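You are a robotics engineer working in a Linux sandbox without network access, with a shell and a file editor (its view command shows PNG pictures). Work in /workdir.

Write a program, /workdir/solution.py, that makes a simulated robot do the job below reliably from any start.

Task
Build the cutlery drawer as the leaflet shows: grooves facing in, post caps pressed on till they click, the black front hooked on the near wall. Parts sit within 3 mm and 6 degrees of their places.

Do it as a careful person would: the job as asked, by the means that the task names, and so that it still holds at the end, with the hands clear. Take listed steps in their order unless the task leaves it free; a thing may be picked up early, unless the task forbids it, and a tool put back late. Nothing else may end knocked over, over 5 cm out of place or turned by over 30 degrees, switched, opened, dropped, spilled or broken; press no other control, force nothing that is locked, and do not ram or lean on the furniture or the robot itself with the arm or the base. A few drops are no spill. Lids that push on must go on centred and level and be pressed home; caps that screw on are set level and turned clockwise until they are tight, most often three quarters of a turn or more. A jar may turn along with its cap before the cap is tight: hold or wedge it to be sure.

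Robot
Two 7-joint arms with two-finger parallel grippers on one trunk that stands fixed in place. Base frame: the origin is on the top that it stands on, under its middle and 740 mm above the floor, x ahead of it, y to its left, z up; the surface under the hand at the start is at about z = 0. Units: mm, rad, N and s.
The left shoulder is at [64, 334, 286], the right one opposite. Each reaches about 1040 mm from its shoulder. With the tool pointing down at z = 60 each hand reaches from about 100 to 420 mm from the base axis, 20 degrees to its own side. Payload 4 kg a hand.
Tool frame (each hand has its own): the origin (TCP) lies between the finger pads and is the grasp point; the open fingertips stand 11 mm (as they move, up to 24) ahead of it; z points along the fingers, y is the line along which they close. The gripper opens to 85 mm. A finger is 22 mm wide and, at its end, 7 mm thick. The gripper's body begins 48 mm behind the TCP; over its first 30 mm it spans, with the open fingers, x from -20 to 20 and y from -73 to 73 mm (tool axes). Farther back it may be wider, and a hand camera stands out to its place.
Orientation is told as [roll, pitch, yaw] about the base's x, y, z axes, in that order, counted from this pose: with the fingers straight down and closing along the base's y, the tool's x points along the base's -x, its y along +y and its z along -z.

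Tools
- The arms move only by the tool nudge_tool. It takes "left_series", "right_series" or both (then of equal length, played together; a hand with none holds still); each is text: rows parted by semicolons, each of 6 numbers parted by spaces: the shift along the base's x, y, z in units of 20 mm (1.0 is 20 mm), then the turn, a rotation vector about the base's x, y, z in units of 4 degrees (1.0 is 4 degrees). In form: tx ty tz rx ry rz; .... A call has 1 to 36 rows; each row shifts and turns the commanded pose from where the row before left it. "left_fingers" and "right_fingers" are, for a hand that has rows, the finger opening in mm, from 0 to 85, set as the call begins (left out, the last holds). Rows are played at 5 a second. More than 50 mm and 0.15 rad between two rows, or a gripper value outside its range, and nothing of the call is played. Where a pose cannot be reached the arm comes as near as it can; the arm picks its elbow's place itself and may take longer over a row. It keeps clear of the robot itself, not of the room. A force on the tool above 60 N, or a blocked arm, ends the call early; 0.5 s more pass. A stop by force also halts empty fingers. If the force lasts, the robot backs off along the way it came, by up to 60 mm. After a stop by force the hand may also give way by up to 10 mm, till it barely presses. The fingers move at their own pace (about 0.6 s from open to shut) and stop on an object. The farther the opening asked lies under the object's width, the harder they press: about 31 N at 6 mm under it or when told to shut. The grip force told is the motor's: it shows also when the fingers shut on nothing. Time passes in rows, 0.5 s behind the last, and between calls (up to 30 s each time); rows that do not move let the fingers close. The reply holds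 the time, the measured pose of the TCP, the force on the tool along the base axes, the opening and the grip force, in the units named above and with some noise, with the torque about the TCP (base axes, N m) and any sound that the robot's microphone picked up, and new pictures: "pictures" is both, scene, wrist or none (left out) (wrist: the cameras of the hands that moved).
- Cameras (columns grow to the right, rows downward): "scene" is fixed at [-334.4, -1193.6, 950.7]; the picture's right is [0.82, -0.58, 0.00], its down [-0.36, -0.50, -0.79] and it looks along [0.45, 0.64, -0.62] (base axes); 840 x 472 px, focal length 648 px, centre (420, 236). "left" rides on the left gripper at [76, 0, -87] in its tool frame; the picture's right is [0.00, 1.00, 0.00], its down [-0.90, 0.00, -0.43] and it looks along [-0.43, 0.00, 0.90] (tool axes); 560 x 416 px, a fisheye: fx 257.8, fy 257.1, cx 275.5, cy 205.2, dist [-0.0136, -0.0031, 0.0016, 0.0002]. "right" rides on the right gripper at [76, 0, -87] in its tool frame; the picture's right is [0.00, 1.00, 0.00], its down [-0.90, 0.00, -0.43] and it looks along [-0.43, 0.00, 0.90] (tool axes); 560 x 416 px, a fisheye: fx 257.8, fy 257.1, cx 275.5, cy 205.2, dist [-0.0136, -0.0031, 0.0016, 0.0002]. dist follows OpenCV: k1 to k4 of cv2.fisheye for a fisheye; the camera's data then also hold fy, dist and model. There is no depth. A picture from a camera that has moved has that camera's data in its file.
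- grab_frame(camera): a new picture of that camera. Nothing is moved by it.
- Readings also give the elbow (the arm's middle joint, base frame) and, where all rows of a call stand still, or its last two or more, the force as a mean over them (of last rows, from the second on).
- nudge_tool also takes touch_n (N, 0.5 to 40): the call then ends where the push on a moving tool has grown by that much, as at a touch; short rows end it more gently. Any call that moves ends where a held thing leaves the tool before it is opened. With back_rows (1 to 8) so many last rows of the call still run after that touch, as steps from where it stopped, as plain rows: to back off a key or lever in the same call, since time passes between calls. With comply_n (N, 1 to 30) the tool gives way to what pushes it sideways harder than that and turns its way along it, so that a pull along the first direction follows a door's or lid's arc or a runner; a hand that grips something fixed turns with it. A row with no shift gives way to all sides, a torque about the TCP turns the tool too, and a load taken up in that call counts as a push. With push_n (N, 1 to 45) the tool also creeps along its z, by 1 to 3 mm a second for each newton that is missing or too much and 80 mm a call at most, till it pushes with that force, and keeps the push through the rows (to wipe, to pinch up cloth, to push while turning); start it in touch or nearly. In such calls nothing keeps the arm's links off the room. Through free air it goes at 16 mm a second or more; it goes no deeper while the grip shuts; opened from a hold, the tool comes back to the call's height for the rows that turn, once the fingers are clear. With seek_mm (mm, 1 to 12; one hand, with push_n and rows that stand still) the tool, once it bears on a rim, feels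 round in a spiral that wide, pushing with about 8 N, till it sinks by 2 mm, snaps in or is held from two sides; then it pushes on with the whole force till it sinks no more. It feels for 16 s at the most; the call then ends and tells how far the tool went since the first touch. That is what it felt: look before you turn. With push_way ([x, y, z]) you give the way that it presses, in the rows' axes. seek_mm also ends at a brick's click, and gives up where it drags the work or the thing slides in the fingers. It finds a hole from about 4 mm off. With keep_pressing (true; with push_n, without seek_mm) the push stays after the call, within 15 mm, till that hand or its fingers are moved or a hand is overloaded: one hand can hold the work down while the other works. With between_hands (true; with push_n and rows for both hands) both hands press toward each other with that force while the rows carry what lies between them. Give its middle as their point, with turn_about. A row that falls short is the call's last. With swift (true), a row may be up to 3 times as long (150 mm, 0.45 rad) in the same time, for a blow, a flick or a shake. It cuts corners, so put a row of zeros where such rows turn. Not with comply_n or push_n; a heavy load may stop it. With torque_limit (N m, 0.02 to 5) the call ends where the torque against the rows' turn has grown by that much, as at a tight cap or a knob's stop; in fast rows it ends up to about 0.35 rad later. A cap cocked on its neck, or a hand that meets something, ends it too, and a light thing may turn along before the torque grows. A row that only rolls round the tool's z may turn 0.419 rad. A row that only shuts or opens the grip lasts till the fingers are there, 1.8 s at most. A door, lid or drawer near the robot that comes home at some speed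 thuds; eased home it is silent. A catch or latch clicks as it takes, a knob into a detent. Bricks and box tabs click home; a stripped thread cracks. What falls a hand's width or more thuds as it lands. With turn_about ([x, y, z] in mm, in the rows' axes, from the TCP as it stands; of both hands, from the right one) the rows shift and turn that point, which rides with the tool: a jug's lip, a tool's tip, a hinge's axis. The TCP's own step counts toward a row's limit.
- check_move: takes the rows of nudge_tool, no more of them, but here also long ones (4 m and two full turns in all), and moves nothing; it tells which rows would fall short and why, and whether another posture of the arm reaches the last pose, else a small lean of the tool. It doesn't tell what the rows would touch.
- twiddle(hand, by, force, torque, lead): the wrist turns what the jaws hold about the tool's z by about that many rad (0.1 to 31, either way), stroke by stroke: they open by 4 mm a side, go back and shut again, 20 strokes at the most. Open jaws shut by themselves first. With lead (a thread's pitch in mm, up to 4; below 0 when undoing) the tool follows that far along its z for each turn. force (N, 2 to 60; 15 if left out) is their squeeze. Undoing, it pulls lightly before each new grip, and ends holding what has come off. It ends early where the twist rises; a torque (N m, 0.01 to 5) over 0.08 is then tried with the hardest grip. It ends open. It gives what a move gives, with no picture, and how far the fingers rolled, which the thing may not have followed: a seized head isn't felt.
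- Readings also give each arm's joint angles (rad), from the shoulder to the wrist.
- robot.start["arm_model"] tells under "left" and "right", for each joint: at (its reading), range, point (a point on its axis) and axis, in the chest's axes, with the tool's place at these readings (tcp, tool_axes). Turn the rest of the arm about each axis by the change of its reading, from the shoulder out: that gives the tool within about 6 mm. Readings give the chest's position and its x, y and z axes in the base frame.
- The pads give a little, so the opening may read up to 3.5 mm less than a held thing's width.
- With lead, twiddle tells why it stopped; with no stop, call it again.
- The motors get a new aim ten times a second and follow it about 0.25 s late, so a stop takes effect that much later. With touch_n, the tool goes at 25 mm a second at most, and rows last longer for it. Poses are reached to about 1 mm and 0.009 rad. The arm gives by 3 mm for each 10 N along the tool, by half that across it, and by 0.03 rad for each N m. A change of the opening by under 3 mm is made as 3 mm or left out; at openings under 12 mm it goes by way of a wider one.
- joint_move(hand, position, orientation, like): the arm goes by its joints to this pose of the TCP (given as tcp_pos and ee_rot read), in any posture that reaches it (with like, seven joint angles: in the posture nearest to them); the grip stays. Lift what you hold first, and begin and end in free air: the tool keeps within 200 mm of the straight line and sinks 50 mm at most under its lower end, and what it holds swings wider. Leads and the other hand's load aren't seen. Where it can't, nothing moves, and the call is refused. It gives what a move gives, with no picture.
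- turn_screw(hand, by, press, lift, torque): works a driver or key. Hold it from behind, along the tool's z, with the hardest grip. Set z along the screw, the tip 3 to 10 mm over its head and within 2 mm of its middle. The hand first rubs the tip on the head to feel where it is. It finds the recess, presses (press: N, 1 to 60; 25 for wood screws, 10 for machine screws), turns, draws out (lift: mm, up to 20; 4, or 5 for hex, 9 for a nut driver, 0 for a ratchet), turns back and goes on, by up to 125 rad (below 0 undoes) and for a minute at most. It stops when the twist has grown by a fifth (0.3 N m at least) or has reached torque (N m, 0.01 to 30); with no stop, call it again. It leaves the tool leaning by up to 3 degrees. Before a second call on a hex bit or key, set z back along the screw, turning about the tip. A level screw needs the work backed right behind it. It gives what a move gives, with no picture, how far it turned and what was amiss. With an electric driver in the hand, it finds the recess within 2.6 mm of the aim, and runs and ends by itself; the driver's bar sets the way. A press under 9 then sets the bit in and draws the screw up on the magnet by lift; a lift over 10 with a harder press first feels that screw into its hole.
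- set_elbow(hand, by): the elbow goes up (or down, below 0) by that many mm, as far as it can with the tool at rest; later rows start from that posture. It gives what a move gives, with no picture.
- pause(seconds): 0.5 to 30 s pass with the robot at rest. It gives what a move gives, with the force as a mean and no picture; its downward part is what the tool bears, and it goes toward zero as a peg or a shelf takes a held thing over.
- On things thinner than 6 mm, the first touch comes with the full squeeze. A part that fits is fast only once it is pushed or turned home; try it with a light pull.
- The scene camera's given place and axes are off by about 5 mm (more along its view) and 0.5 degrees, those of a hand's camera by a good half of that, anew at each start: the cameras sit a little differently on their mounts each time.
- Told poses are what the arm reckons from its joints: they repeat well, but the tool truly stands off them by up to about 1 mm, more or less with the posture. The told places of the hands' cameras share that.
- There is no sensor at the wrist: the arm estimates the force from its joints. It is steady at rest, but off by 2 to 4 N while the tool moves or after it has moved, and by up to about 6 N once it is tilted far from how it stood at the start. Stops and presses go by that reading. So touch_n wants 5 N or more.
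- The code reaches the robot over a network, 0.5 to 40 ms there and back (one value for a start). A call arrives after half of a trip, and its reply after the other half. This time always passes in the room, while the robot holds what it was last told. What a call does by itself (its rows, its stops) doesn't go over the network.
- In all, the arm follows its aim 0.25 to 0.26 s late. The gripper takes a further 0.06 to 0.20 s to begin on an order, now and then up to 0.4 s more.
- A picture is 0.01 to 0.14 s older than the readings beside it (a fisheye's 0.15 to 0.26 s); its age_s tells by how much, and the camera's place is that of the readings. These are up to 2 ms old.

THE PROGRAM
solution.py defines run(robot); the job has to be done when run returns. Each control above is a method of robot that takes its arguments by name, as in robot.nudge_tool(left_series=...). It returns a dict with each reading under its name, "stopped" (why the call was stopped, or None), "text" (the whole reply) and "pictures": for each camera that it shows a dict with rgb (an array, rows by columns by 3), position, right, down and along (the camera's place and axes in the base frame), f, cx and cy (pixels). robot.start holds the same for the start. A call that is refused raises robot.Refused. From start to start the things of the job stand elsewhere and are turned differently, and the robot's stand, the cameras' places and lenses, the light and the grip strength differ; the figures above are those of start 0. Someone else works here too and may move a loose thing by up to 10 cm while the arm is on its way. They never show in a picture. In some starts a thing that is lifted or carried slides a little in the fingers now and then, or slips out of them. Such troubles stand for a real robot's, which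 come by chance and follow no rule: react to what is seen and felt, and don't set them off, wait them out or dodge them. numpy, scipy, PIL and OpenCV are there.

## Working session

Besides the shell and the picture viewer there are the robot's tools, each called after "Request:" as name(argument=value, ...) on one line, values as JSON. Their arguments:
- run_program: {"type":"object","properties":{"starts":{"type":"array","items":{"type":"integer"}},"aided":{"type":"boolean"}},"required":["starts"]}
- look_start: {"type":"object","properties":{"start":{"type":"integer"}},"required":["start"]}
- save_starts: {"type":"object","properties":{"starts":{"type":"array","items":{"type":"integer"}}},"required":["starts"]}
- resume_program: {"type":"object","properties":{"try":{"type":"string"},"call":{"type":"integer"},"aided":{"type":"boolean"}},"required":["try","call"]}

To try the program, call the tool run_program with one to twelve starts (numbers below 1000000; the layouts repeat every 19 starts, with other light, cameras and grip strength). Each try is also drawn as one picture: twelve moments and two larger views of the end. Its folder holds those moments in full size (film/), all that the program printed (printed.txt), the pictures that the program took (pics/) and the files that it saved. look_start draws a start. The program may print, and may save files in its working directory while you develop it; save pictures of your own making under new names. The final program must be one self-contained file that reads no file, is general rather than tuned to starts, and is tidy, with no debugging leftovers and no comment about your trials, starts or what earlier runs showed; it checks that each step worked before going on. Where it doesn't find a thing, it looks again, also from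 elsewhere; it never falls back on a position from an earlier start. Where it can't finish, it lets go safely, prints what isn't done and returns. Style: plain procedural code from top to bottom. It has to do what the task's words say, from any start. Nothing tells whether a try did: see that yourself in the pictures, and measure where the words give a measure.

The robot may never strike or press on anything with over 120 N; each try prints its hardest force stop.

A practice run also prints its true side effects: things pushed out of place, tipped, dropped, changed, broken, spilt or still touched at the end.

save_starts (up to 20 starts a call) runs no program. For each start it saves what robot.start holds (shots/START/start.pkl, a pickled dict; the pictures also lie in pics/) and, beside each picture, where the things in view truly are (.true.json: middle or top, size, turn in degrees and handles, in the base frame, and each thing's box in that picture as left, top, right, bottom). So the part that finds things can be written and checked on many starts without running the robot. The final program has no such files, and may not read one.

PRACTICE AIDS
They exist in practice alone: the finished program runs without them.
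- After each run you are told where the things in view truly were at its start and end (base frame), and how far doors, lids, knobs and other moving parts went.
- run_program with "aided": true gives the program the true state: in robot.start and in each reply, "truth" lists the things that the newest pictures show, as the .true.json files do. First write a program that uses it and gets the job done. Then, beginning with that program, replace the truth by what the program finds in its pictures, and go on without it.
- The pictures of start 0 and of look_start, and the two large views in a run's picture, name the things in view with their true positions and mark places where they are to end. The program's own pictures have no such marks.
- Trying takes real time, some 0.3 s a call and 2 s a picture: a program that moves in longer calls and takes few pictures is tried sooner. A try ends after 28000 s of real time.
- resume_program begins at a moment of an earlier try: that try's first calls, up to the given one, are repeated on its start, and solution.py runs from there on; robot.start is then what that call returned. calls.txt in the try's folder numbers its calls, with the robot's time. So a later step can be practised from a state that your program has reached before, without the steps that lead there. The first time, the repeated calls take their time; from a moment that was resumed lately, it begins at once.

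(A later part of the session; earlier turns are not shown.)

View /workdir/pics/m1.png

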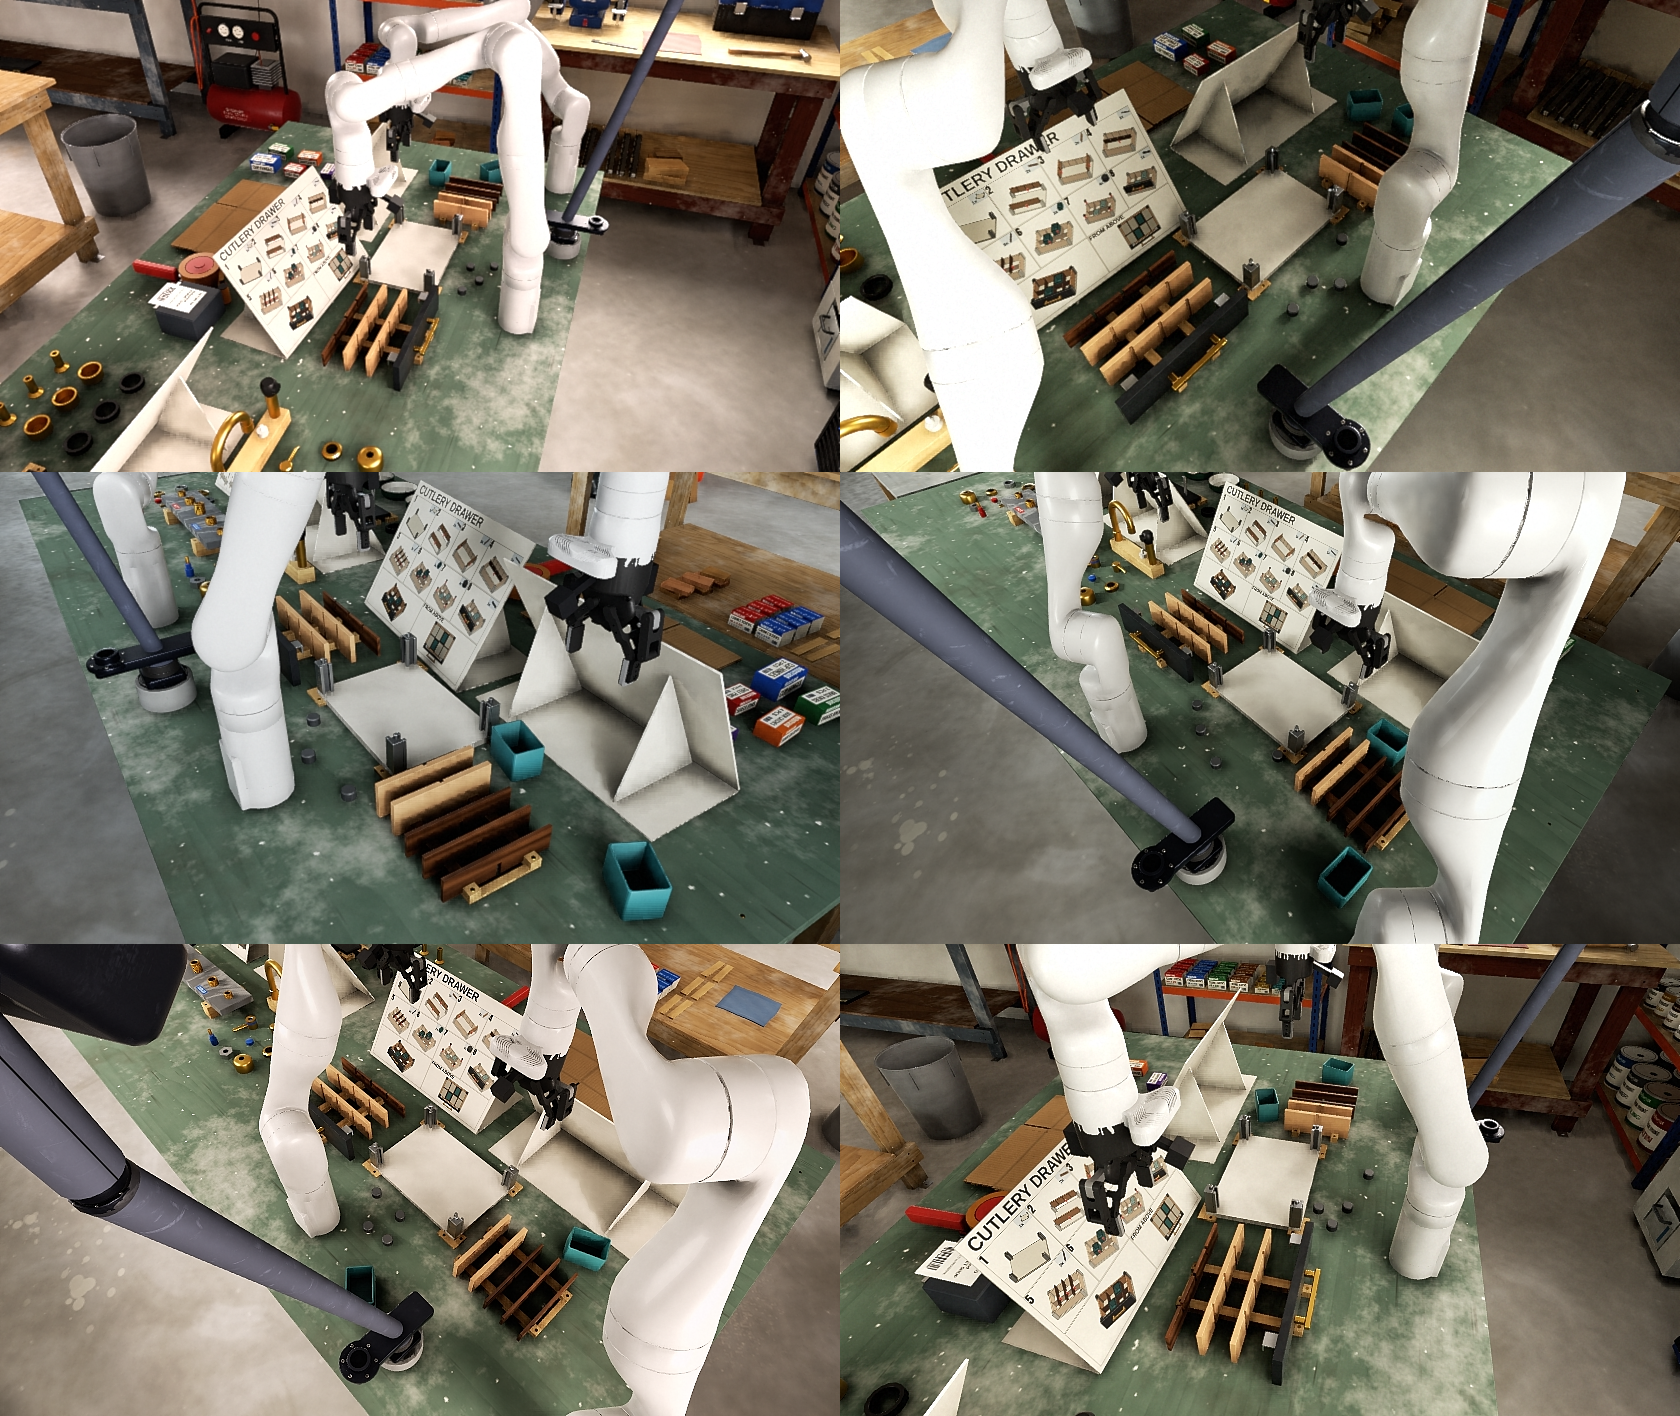

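```bash
cd /workdir; cat > tab.py <<'E'
import json,pickle,glob
for s in range(19):
    d=pickle.load(open(f'shots/{s}/start.pkl','rb'))
    th={}
    for c in ['scene','left','right']:
        for t in json.load(open(f'shots/{s}/pics/000_{c}.true.json'))['things']:
            th[(t['name'],tuple(t['centre']))]=t
    f=lambda n:[(int(t['centre'][0]),int(t['centre'][1]),int(t['yaw'])) for k,t in sorted(th.items()) if k[0]==n]
    print('==',s,'L',[int(x) for x in d['left_tcp_pos']],'R',[int(x) for x in d['right_tcp_pos']],'front',f('hook-on drawer front'),'LW',f('long drawer wall'),'SW',f('short drawer wall'),'LD',f('long divider'),'CD',[x[2] for x in f('cross divider')])
    print('     bins',f('drawer bin'),'caps',f('post cap'),'leaf',f('drawer leaflet'),'bot',f('drawer bottom'), set(k[0] for k in th)-{'drawer bin','post cap','drawer leaflet','drawer bottom','hook-on drawer front','long drawer wall','short drawer wall','long divider','cross divider'})
E
python3 tab.py
```

```text
== 0 L [453, -76, 351] R [209, -782, 296] front [(212, 45, -90)] LW [(290, 45, -90), (345, 45, -90)] SW [(260, -524, 180), (260, -480, 180)] LD [(400, 45, -90)] CD [0, 0, 0]
     bins [(316, -754, -170), (404, -544, 1)] caps [(129, -199, -96), (155, -422, -99), (167, -263, -142), (183, -135, -37)] leaf [(602, -77, -91)] bot [] set()
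== 1 L [365, 555, 350] R [451, 85, 287] front [(262, 495, -90)] LW [(340, 495, -90), (395, 495, -90)] SW [(310, -74, 180), (310, -30, 180)] LD [(450, 495, -90)] CD [0, 0, 0]
     bins [(274, -301, 138), (441, -242, 180)] caps [(162, 147, 109), (186, 219, -121), (219, 272, -124), (223, 170, 23)] leaf [] bot [(390, 170, -90)] set()
== 2 L [542, -24, 304] R [378, -500, 311] front [(212, 45, -90)] LW [(290, 45, -90), (345, 45, -90)] SW [(260, -524, 180), (260, -480, 180)] LD [(400, 45, -90)] CD [0, 0, 0]
     bins [(282, -768, 160), (400, -728, -41)] caps [(121, -265, -90), (152, -159, -87), (164, -234, -113), (186, -358, -61)] leaf [(568, 23, -91)] bot [] set()
== 3 L [373, -46, 248] R [428, -618, 260] front [(212, 45, -90)] LW [(290, 45, -90), (345, 45, -90)] SW [(260, -524, 180), (260, -480, 180)] LD [(400, 45, -90)] CD [0, 0, 0]
     bins [(387, -774, -27), (424, -491, -11)] caps [(108, -201, -162), (146, -303, -84), (162, -416, -121), (195, -216, -79)] leaf [(569, -70, -94)] bot [] set()
== 4 L [409, 631, 287] R [375, 8, 246] front [(262, 495, -90)] LW [(340, 495, -90), (395, 495, -90)] SW [(310, -74, 180), (310, -30, 180)] LD [(450, 495, -90)] CD [0, 0, 0]
     bins [(153, -211, -90), (442, -95, -1)] caps [(154, 131, -96), (186, 221, -55), (226, 284, -103), (260, 53, -96)] leaf [] bot [] {'side sprayer'}
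== 5 L [460, 485, 321] R [370, 66, 336] front [(212, 545, -90)] LW [(290, 545, -90), (345, 545, -90)] SW [(260, -24, 180), (260, 20, 180)] LD [(400, 545, -90)] CD [0, 0, 0]
     bins [(14, 123, -39), (415, -135, -157)] caps [(122, 232, -64), (132, 178, 116), (192, 204, -114), (194, 288, -56)] leaf [(591, 460, -90)] bot [] set()
== 6 L [478, 580, 305] R [376, 17, 314] front [(262, 495, -90)] LW [(340, 495, -90), (395, 495, -90)] SW [(310, -74, 180), (310, -30, 180)] LD [(450, 495, -90)] CD [0, 0, 0]
     bins [(290, -308, -108), (455, -91, 21)] caps [(164, 103, -114), (200, 222, -83), (225, 283, -93), (261, 240, -92)] leaf [(626, 472, -93)] bot [] set()
== 7 L [539, -66, 319] R [381, -538, 351] front [(212, 45, -90)] LW [(290, 45, -90), (345, 45, -90)] SW [(260, -524, 180), (260, -480, 180)] LD [(400, 45, -90)] CD [0, 0, 0]
     bins [(323, -748, -81), (416, -493, -174)] caps [(108, -254, 173), (145, -170, -56), (162, -232, -77), (185, -336, -95)] leaf [(576, -10, -95)] bot [] set()
== 8 L [371, -59, 331] R [168, -662, 320] front [(212, 45, -90)] LW [(290, 45, -90), (345, 45, -90)] SW [(260, -524, 180), (260, -480, 180)] LD [(400, 45, -90)] CD [0, 0, 0]
     bins [(254, -754, -67), (413, -540, -84)] caps [(127, -231, -22), (138, -389, 156), (142, -183, -72), (208, -260, -95)] leaf [(584, 16, -91)] bot [] set()
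== 9 L [413, 608, 316] R [375, 27, 249] front [(262, 495, -90)] LW [(340, 495, -90), (395, 495, -90)] SW [(310, -74, 180), (310, -30, 180)] LD [(450, 495, -90)] CD [0, 0, 0]
     bins [(448, -88, 1), (460, -310, 167)] caps [(161, 169, -54), (183, 56, 136), (235, 280, -95), (245, 85, -60)] leaf [] bot [(390, 170, -90)] set()
== 10 L [414, 607, 349] R [372, 53, 308] front [(262, 495, -90)] LW [(340, 495, -90), (395, 495, -90)] SW [(310, -74, 180), (310, -30, 180)] LD [(450, 495, -90)] CD [0, 0, 0]
     bins [(375, -308, -91), (462, -172, -52)] caps [(137, 142, -5), (185, 169, -104), (236, 276, -84), (247, 190, -104)] leaf [] bot [(390, 170, -90)] set()
== 11 L [510, 576, 257] R [373, 47, 251] front [(262, 495, -90)] LW [(340, 495, -90), (395, 495, -90)] SW [(310, -74, 180), (310, -30, 180)] LD [(450, 495, -90)] CD [0, 0, 0]
     bins [(387, -320, -179), (472, -185, 9)] caps [(178, 145, -99), (214, 63, -129), (242, 233, -143), (251, 129, -76)] leaf [(633, 410, -86)] bot [] set()
== 12 L [471, 587, 252] R [371, 56, 295] front [(262, 495, -90)] LW [(340, 495, -90), (394, 460, -90)] SW [(310, -74, 180), (310, -30, 180)] LD [(450, 495, -90)] CD [0, 0, 0]
     bins [(448, -282, -180), (464, -142, -84)] caps [(161, 238, -84), (189, 178, -96), (213, 37, -101), (239, 241, 156)] leaf [] bot [] {'side sprayer'}
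== 13 L [422, 535, 330] R [376, 14, 322] front [(262, 495, -90)] LW [(340, 495, -90), (395, 495, -90)] SW [(310, -74, 180), (310, -30, 180)] LD [(450, 495, -90)] CD [0, 0, 0]
     bins [(346, -304, 165), (462, -76, 19)] caps [(171, 165, -93), (193, 260, -90), (242, 152, -122), (260, 219, -4)] leaf [] bot [(390, 170, -90)] set()
== 14 L [466, 590, 276] R [375, 22, 300] front [(262, 495, -90)] LW [(340, 495, -90), (395, 495, -90)] SW [(310, -74, 180), (310, -30, 180)] LD [(450, 495, -90)] CD [0, 0, 0]
     bins [(464, -33, 12), (465, -249, 111)] caps [(189, 267, -90), (220, 162, 25), (230, 90, -97), (249, 251, 123)] leaf [] bot [] {'side sprayer'}
== 15 L [541, -43, 334] R [442, -496, 249] front [(212, 45, -90)] LW [(289, 77, -89), (345, 45, -90)] SW [(260, -524, 180), (260, -480, 180)] LD [(400, 45, -90)] CD [0, 0, 0]
     bins [(256, -790, 1), (399, -510, 11)] caps [(125, -190, 103), (167, -315, -95), (189, -210, -100), (199, -155, 52)] leaf [] bot [] {'carton leaflet'}
== 16 L [435, 450, 297] R [375, 13, 278] front [(262, 495, -90)] LW [(340, 495, -90), (505, 517, -89)] SW [(310, -74, 180), (310, -30, 180)] LD [(450, 495, -90)] CD [0, 0, 0]
     bins [(448, -201, 11), (465, -97, 104)] caps [(167, 183, -116), (172, 246, 3), (198, 130, -112), (257, 29, 84)] leaf [(647, 396, -89)] bot [] set()
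== 17 L [444, 587, 257] R [452, 81, 299] front [(262, 495, -90)] LW [(340, 495, -90), (395, 495, -90)] SW [(310, -74, 180), (310, -30, 180)] LD [(450, 495, -90)] CD [0, 0, 0]
     bins [(122, 74, -18), (452, -292, -74)] caps [(215, 230, -7), (216, 84, -68), (223, 282, 40), (256, 138, -107)] leaf [] bot [] {'side sprayer'}
== 18 L [375, -7, 275] R [410, -613, 337] front [(212, 45, -90)] LW [(290, 45, -90), (345, 45, -90)] SW [(260, -524, 180), (260, -480, 180)] LD [(400, 45, -90)] CD [0, 0, 0]
     bins [(408, -734, -149), (414, -518, 13)] caps [(150, -328, -76), (154, -163, -162), (162, -265, 36), (202, -158, -86)] leaf [(584, -20, -90)] bot [] set()
```

```bash
cd /workdir; python3 -c "
from PIL import Image
import numpy as np
W=Image.new('RGB',(840*2,472*2))
for i,s in enumerate([12,15,16,17]):
    W.paste(Image.open(f'shots/{s}/pics/000_scene.png'),((i%2)*840,(i//2)*472))
W.save('pics/m1.png')
W=Image.new('RGB',(560*3,416*2))
for i,s in enumerate([12,15,16,1,6,9]):
    W.paste(Image.open(f'shots/{s}/pics/000_left.png'),((i%3)*560,(i//3)*416))
W.save('pics/m2.png')
"; grep -o '"name": "long drawer wall"[^}]*' shots/16/pics/000_left.true.json shots/12/pics/000_left.true.json shots/15/pics/000_left.true.json
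```

```text
shots/16/pics/000_left.true.json:"name": "long drawer wall", "centre": [340.0, 495.0, 34.0], "size": [245.0, 10.0, 60.0], "yaw": -90.0, "tilt": 0, "foot_top_z": [4.0, 64.0], "box": [211, 74, 407, 91]
shots/16/pics/000_left.true.json:"name": "long drawer wall", "centre": [505.0, 517.0, 30.0], "size": [245.0, 10.0, 60.0], "yaw": -89.0, "tilt": 0, "foot_top_z": [0.0, 60.0], "box": [236, 180, 404, 205]
shots/12/pics/000_left.true.json:"name": "long drawer wall", "centre": [340.0, 495.0, 34.0], "size": [245.0, 10.0, 60.0], "yaw": -90.0, "tilt": 0, "foot_top_z": [4.0, 64.0], "box": [97, 41, 306, 81]
shots/12/pics/000_left.true.json:"name": "long drawer wall", "centre": [394.0, 460.0, 34.0], "size": [245.0, 10.0, 60.0], "yaw": -90.0, "tilt": 0, "foot_top_z": [4.0, 64.0], "box": [83, 87, 272, 119]
shots/15/pics/000_left.true.json:"name": "long drawer wall", "centre": [289.0, 77.0, 34.0], "size": [245.0, 10.0, 60.0], "yaw": -89.0, "tilt": 0, "foot_top_z": [4.0, 64.0], "box": [274, -32, 445, 20]
shots/15/pics/000_left.true.json:"name": "long drawer wall", "centre": [345.0, 45.0, 34.0], "size": [245.0, 10.0, 60.0], "yaw": -90.0, "tilt": 0, "foot_top_z": [4.0, 64.0], "box": [249, 3, 425, 40]
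```

View /workdir/pics/m1.png

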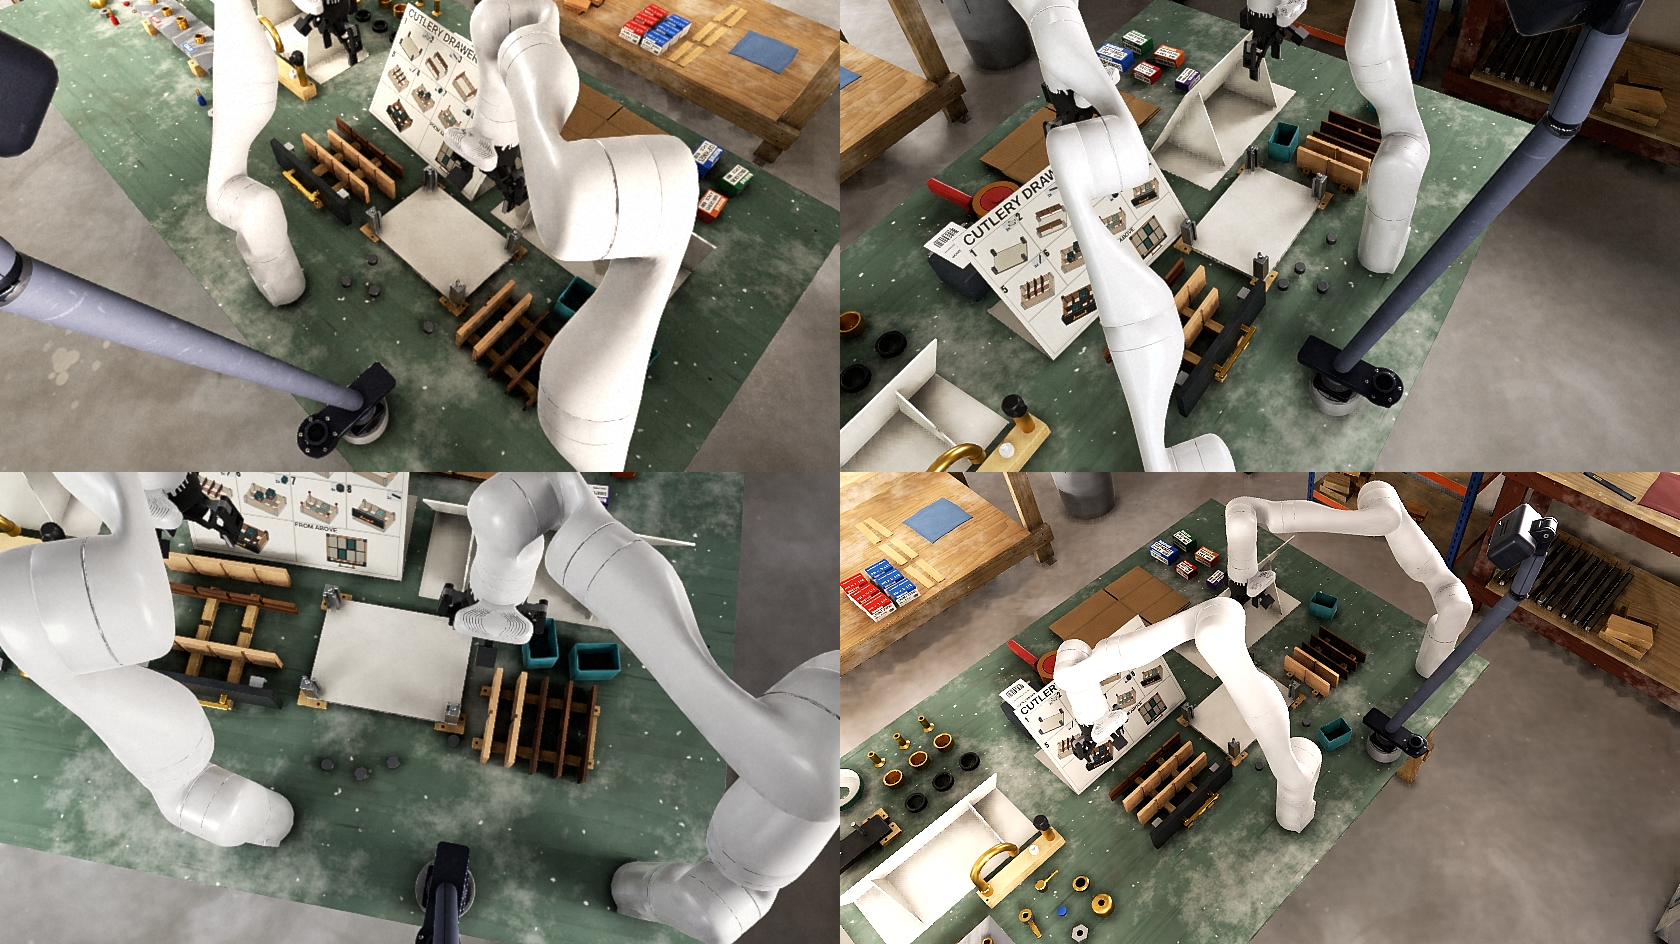

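View /workdir/pics/m2.png

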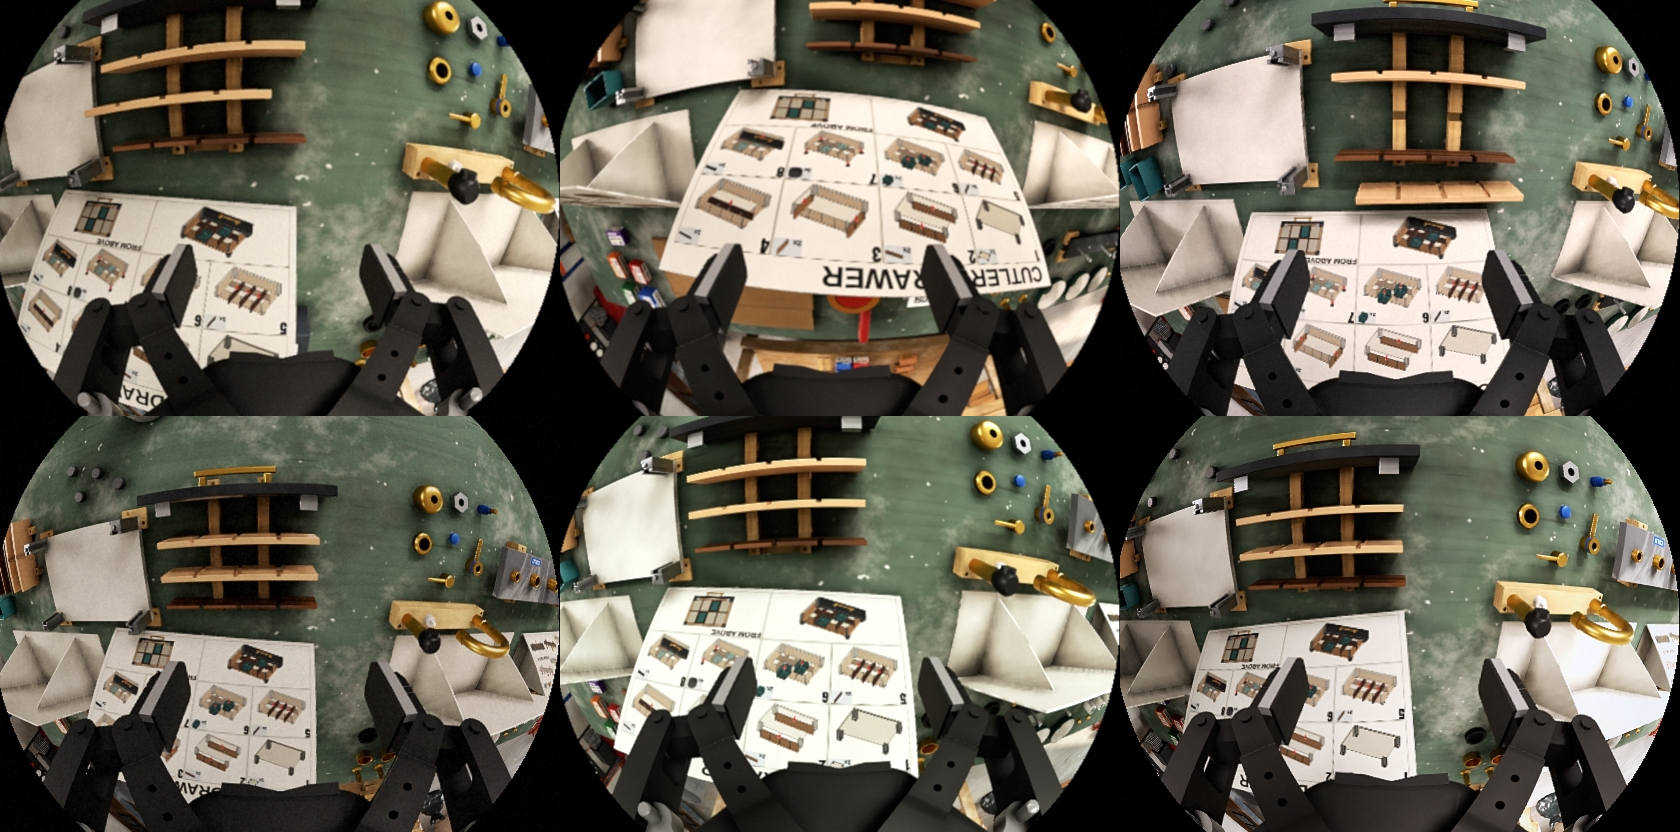

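```bash
mkdir -p /workdir/dev; cd /workdir; cat > dev/xlib.py <<'E'
import numpy as np, cv2, pickle, os, time
from scipy.spatial.transform import Rotation as Rot
R0=np.diag([-1.,1.,-1.])
S={}
def rot(v): return Rot.from_rotvec(v).as_matrix()
def down(yaw=0,pitch=0,roll=0):
    return Rot.from_euler('ZYX',[yaw,pitch,roll],degrees=True).as_matrix()@R0
def pose(h):
    r=S['r']; return np.array(r[h+'_tcp_pos'],float), Rot.from_euler('xyz',r[h+'_ee_rot']).as_matrix()@R0
def rows_to(p0,Ra,p1,Rb,step=45,ang=0.14):
    d=np.array(p1,float)-p0; w=Rot.from_matrix(Rb@Ra.T).as_rotvec()
    n=int(max(1,np.ceil(np.linalg.norm(d)/step),np.ceil(np.linalg.norm(w)/ang)))
    return [np.r_[d/n/20,np.degrees(w)/n/4]]*n
def txt(rows): return '; '.join(' '.join('%.4f'%x for x in r) for r in rows)
def move(h,p,R=None,f=None,step=45,**kw):
    p0,Ra=pose(h); R=Ra if R is None else R
    rows=rows_to(p0,Ra,p,R,step)
    while rows:
        a={h+'_series':txt(rows[:36])}; rows=rows[36:]
        if f is not None: a[h+'_fingers']=f
        r=S['robot'].nudge_tool(**a,**kw); S['r']={**S['r'],**r}
    p1,R1=pose(h)
    print('move',h,np.round(p,1),'err',np.round(p1-p,1),np.round(np.degrees(Rot.from_matrix(R1@R.T).as_rotvec()),2),r['stopped'],'F',r.get(h+'_ft_force'),'w',r.get(h+'_width'),'t',r['time_s'],'q',r.get(h+'_joint angles'))
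    return r
def shot(h,name):
    r=S['robot'].grab_frame(camera=h)
    pic=r['pictures'][h]
    pickle.dump(dict(pic=pic,r={k:v for k,v in {**S['r'],**r}.items() if k!='pictures'}),open(name+'.pkl','wb'))
    return pic
def look_from(h,cam,yaw,pitch,name):
    R=down(yaw,pitch); p=np.array(cam,float)-R@np.array([76,0,-87.])
    move(h,p,R); return shot(h,name)
E
cat > dev/x1.py <<'E'
def run(robot):
    S['robot']=robot; S['r']=robot.start
    print(os.getcwd(), os.path.exists('/workdir/dev/xlib.py'))
    h='left'
    move(h,[400,-76,351])
    look_from(h,[400,-77,330],0,-50,'leaf0')
    look_from(h,[470,30,300],0,-50,'leaf1')
    look_from(h,[470,-180,300],0,-50,'leaf2')
    look_from(h,[430,-180,210],0,-55,'leaf3')
    look_from(h,[430,30,210],0,-55,'leaf4')
    r=robot.grab_frame(camera='scene'); print(r['text']); print(r.keys())
    move(h,[380,45,250],down(0))
    look_from(h,[300,45,260],0,0,'rack0')
    look_from(h,[380,45,210],0,0,'rack1')
    look_from(h,[180,45,220],0,0,'rack2')
    h='right'
    move(h,[380,-560,300])
    look_from(h,[320,-280,300],0,0,'base0')
    look_from(h,[290,-370,190],0,0,'base1')
    look_from(h,[380,-370,190],0,0,'base2')
    look_from(h,[260,-560,220],0,0,'rack3')
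    look_from(h,[260,-650,200],0,0,'rack4')
E
cat dev/xlib.py dev/x1.py > solution.py
```

```text
(no output)
```

Request:
run_program(starts=[0], aided=true)

```text
start 0: the program ran to its end; ended at 29 s after 30 calls; force stops 0; side effects: none; picture: runs/003_start0/film.png
truly, at the start (base frame, mm): long drawer wall middle [290.0, 45.0, 34.0], turned -90.0 degrees; short drawer wall middle [260.0, -480.0, 34.0], turned 180.0 degrees; drawer bin middle [404.0, -544.0, 28.0], turned 1.0 degrees; long drawer wall middle [345.0, 45.0, 34.0], turned -90.0 degrees; short drawer wall middle [260.0, -524.0, 34.0], turned 180.0 degrees; drawer bin middle [316.0, -754.0, 28.0], turned -170.0 degrees; long divider middle [400.0, 45.0, 25.0], turned -90.0 degrees; cross divider middle [260.0, -568.0, 25.0], turned 0.0 degrees; cross divider middle [260.0, -612.0, 25.0], turned 0.0 degrees; cross divider middle [260.0, -656.0, 25.0], turned 0.0 degrees; hook-on drawer front middle [212.0, 45.0, 44.0], turned -90.0 degrees; post cap middle [183.0, -135.0, 8.0], turned -37.0 degrees; post cap middle [167.0, -263.0, 8.0], turned -142.0 degrees; post cap middle [129.0, -199.0, 8.0], turned -96.0 degrees; post cap middle [155.0, -422.0, 8.0], turned -99.0 degrees; drawer leaflet middle [602.0, -77.0, 133.0], turned -91.0 degrees
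truly, at the end (base frame, mm): long drawer wall middle [290.0, 45.0, 34.0], turned -90.0 degrees; short drawer wall middle [260.0, -480.0, 34.0], turned 180.0 degrees; drawer bin middle [404.0, -544.0, 28.0], turned 1.0 degrees; long drawer wall middle [345.0, 45.0, 34.0], turned -90.0 degrees; short drawer wall middle [260.0, -524.0, 34.0], turned 180.0 degrees; drawer bin middle [316.0, -754.0, 28.0], turned -170.0 degrees; long divider middle [400.0, 45.0, 25.0], turned -90.0 degrees; cross divider middle [260.0, -568.0, 25.0], turned 0.0 degrees; cross divider middle [260.0, -612.0, 25.0], turned 0.0 degrees; cross divider middle [260.0, -656.0, 25.0], turned 0.0 degrees; hook-on drawer front middle [212.0, 45.0, 44.0], turned -90.0 degrees; post cap middle [183.0, -135.0, 8.0], turned -37.0 degrees; post cap middle [167.0, -263.0, 8.0], turned -142.0 degrees; post cap middle [129.0, -199.0, 8.0], turned -96.0 degrees; post cap middle [155.0, -422.0, 8.0], turned -99.0 degrees; carton leaflet middle [576.0, -515.0, 133.0], turned 90.0 degrees
34, 0.049, 0.998, -0.023, 1.609, 2.286]
move left [515.5 -77.  332.3] err [ 0.8 -0.3  0.2] [-0.    0.1   0.06] None F [0.3, 1.3, -2.0] w 85.1 t 2.9 q [1.325, 0.449, 0.372, 1.583, 0.822, 0.808, 1.627]
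move left [585.5  30.  302.3] err [-0.4  0.3  0.4] [-0.   -0.02 -0.11] None F [-2.4, 0.7, -0.8] w 85.1 t 4.0 q [1.147, 0.394, 0.469, 1.799, 0.935, 0.489, 1.639]
move left [ 585.5 -180.   302.3] err [0.7 0.2 0.2] [ 0.07 -0.02  0.09] None F [-1.6, 0.9, -2.6] w 85.1 t 6.3 q [1.194, 0.752, 0.29, 1.131, 0.695, 0.895, 1.773]
move left [ 544.9 -180.   222.4] err [ 0.4 -0.5 -0.6] [ 0.13 -0.    0.07] None F [-0.6, 1.9, 0.7] w 85.1 t 8.2 q [1.393, 0.833, 0.463, 1.384, 0.85, 0.71, 1.405]
move left [544.9  30.  222.4] err [-0.8 -0.3 -0.4] [-0.   -0.   -0.34] None F [-1.0, 0.1, -1.2] w 85.1 t 10.3 q [1.696, 0.791, 1.216, 2.068, 1.436, -0.035, 0.794]
taken
dict_keys(['stopped', 'text', 'taken', 'truth', 'pictures'])
move left [380  45 250] err [0.  0.  0.5] [-0.11 -0.11  0.11] None F [-0.7, 2.8, 0.5] w 85.1 t 13.2 q [0.646, 0.34, -0.106, 1.634, 0.038, 1.168, 2.379]
move left [376.  45. 173.] err [ 0.6  0.3 -0.3] [0.29 0.17 0.11] None F [-1.2, 0.4, 1.0] w 85.1 t 14.1 q [0.67, 0.431, -0.082, 1.775, 0.044, 0.942, 2.368]
move left [456.  45. 123.] err [-0.1 -0.3  0.5] [ 0.   -0.11  0.11] None F [-1.7, 1.5, 0.9] w 85.1 t 16.0 q [0.569, 0.618, -0.082, 1.632, 0.063, 0.894, 2.464]
move left [256.  45. 133.] err [ 0.4  0.4 -0.2] [ 0.   -0.11  0.11] None F [0.8, 2.9, 1.0] w 85.1 t 18.3 q [0.881, 0.349, -0.105, 2.091, 0.058, 0.703, 2.117]
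move right [ 380 -560  300] err [-0.2  0.1  0.6] [0. 0. 0.] None F [-1.7, 0.1, -0.1] w 85.1 t 20.4 q [-0.353, 0.218, 0.342, 1.642, -0.075, 1.292, -2.436]
move right [ 396. -280.  213.] err [ 0.   0.3 -0.5] [-0.17 -0.11 -0.06] None F [0.4, -0.3, -2.2] w 85.1 t 22.9 q [0.796, 0.223, 0.782, 1.998, -0.185, 0.99, -3.068]
move right [ 366. -370.  103.] err [-0.7 -0.8 -0.4] [ 0.11  0.17 -0.  ] None F [-0.3, 0.9, -0.6] w 85.1 t 24.3 q [0.387, 0.403, 0.681, 2.258, -0.443, 0.614, -2.519]
move right [ 456. -370.  103.] err [0.9 0.  0. ] [0.  0.4 0. ] None F [-0.9, 0.7, -1.7] w 85.1 t 25.5 q [0.361, 0.56, 0.66, 1.972, -0.48, 0.777, -2.564]
move right [ 336. -560.  133.] err [-0.9 -0.4  0.2] [ 0.12 -0.4   0.23] None F [-1.7, 1.1, -1.6] w 85.1 t 27.4 q [-0.157, 0.424, 0.73, 2.077, -0.412, 0.78, -1.998]
move right [ 336. -650.  113.] err [ 0.5  0.3 -0.1] [ 0.11 -0.11 -0.29] None F [-0.1, 1.0, -1.3] w 85.1 t 28.7 q [-0.394, 0.583, 0.682, 1.89, -0.489, 0.84, -1.815]
```

```bash
cd /workdir; ls runs/003_start0 runs/003_start0/*/ | head -80; head -5 runs/003_start0/printed.txt; head -8 runs/003_start0/calls.txt | cut -c1-250
cat > dev/vw.py <<'E'
import sys,pickle,cv2,numpy as np,glob,os
def load(f): return pickle.load(open(f,'rb'))
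def rays(pic,uv):
    uv=np.asarray(uv,float)
    x=(uv[...,0]-pic['cx'])/pic['f']; y=(uv[...,1]-pic['cy'])/pic.get('fy',pic['f'])
    if 'dist' in pic:
        k=pic['dist']; td=np.hypot(x,y); t=td.copy()
        for _ in range(8): t=td/(1+k[0]*t**2+k[1]*t**4+k[2]*t**6+k[3]*t**8)
        s=np.sin(t)/np.maximum(td,1e-9); d=np.stack([x*s,y*s,np.cos(t)],-1)
    else: d=np.stack([x,y,np.ones_like(x)],-1)
    return d@np.array([pic['right'],pic['down'],pic['along']])
def proj(pic,P):
    c=(np.asarray(P,float)-pic['position'])@np.array([pic['right'],pic['down'],pic['along']]).T
    if 'dist' in pic:
        k=pic['dist']; r=np.hypot(c[...,0],c[...,1]); t=np.arctan2(r,c[...,2])
        s=t*(1+k[0]*t**2+k[1]*t**4+k[2]*t**6+k[3]*t**8)/np.maximum(r,1e-9)
        return np.stack([c[...,0]*s*pic['f']+pic['cx'],c[...,1]*s*pic['fy']+pic['cy']],-1)
    return np.stack([c[...,0]/c[...,2]*pic['f']+pic['cx'],c[...,1]/c[...,2]*pic['f']+pic['cy']],-1)
def plane(pic,o,eu,ev,w,h,res):
    u,v=np.meshgrid(np.arange(int(w/res))*res,np.arange(int(h/res))*res)
    P=np.array(o,float)+u[...,None]*np.array(eu,float)+v[...,None]*np.array(ev,float)
    m=proj(pic,P).astype(np.float32)
    return cv2.remap(np.ascontiguousarray(pic['rgb']),m[...,0],m[...,1],cv2.INTER_CUBIC)
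def save(name,im): cv2.imwrite('/workdir/pics/'+name+'.png',np.ascontiguousarray(im[...,::-1]))
def up(im,s): return cv2.resize(im,None,fx=s,fy=s,interpolation=cv2.INTER_CUBIC)
def grid(ims,n):
    h=max(i.shape[0] for i in ims); w=max(i.shape[1] for i in ims)
    G=np.zeros((h*((len(ims)+n-1)//n),w*n,3),np.uint8)
    for k,i in enumerate(ims): G[(k//n)*h:(k//n)*h+i.shape[0],(k%n)*w:(k%n)*w+i.shape[1]]=i
    return G
def gam(im,g=0.6): return (255*(im/255.)**g).astype(np.uint8)
E
cd dev; python3 -c "
from vw import *
import glob
d=os.path.dirname(glob.glob('../runs/003_start0/**/leaf0.pkl',recursive=True)[0])
save('a',grid([up(load(f'{d}/leaf{i}.pkl')['pic']['rgb'][::-1,::-1],1.6) for i in (1,2,4,3)],2))
"
```

```text
runs/003_start0:
base0.pkl
base1.pkl
base2.pkl
calls.txt
film
film.png
leaf0.pkl
leaf1.pkl
leaf2.pkl
leaf3.pkl
leaf4.pkl
pics
printed.txt
rack0.pkl
rack1.pkl
rack2.pkl
rack3.pkl
rack4.pkl
solution.py

runs/003_start0/film/:
00_0s.png
01_6s.png
02_6s.png
03_10s.png
04_10s.png
05_16s.png
06_16s.png
07_23s.png
08_23s.png
09_29s.png
10_29s.png
11_29s.png

runs/003_start0/pics/:
000_left.json
000_left.png
000_right.json
000_right.png
000_scene.json
000_scene.png
003_left.json
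003_left.png
005_left.json
005_left.png
008_left.json
008_left.png
010_left.json
010_left.png
012_left.json
012_left.png
013_scene.json
013_scene.png
016_left.json
016_left.png
019_left.json
019_left.png
021_left.json
021_left.png
025_right.json
025_right.png
027_right.json
027_right.png
029_right.json
029_right.png
031_right.json
031_right.png
034_right.json
034_right.png
/workdir/runs/003_start0 True
move left [400 -76 351] err [-0.6  0.5 -0.5] [ 0.   -0.11  0.  ] None F [0.9, 1.8, 1.8] w 85.1 t 1.0 q [0.897, 0.534, 0.049, 0.998, -0.023, 1.609, 2.286]
move left [515.5 -77.  332.3] err [ 0.8 -0.3  0.2] [-0.    0.1   0.06] None F [0.3, 1.3, -2.0] w 85.1 t 2.9 q [1.325, 0.449, 0.372, 1.583, 0.822, 0.808, 1.627]
move left [585.5  30.  302.3] err [-0.4  0.3  0.4] [-0.   -0.02 -0.11] None F [-2.4, 0.7, -0.8] w 85.1 t 4.0 q [1.147, 0.394, 0.469, 1.799, 0.935, 0.489, 1.639]
move left [ 585.5 -180.   302.3] err [0.7 0.2 0.2] [ 0.07 -0.02  0.09] None F [-1.6, 0.9, -2.6] w 85.1 t 6.3 q [1.194, 0.752, 0.29, 1.131, 0.695, 0.895, 1.773]
1 1.0 s nudge_tool
2 2.9 s nudge_tool
3 2.9 s grab_frame
4 4.0 s nudge_tool
5 4.0 s grab_frame
6 6.3 s nudge_tool
7 6.4 s grab_frame
8 8.2 s nudge_tool
```

View /workdir/pics/a.png

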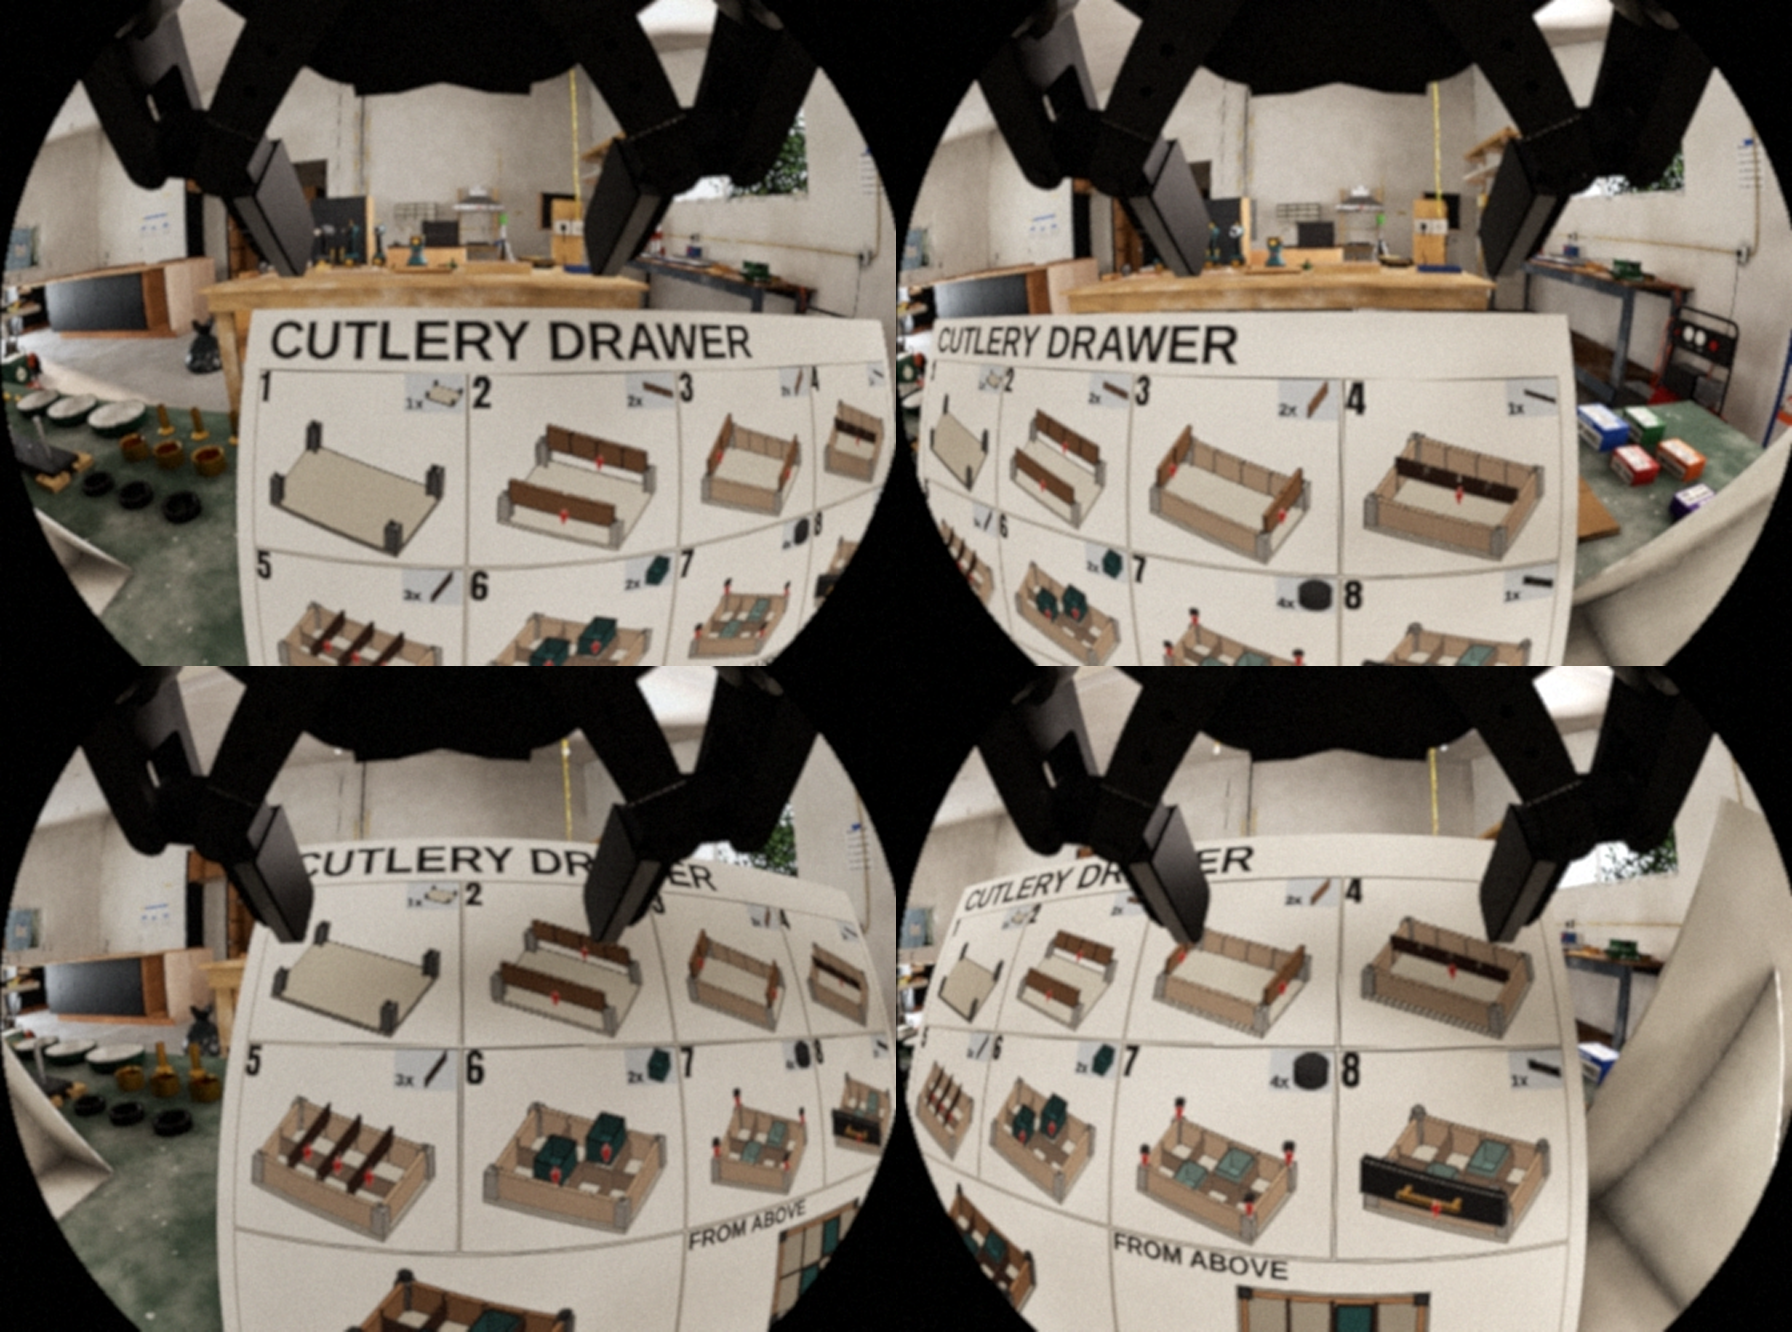

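```bash
cd /workdir/dev; python3 -c "
from vw import *
d='../runs/003_start0'
save('a',grid([up(gam(load(f'{d}/{n}.pkl')['pic']['rgb'],0.75),1.6) for n in ('rack0','rack1','rack2','base0')],2))
save('b',grid([up(gam(load(f'{d}/{n}.pkl')['pic']['rgb'],0.75),1.6) for n in ('base1','base2','rack3','rack4')],2))
"
```

```text
(no output)
```

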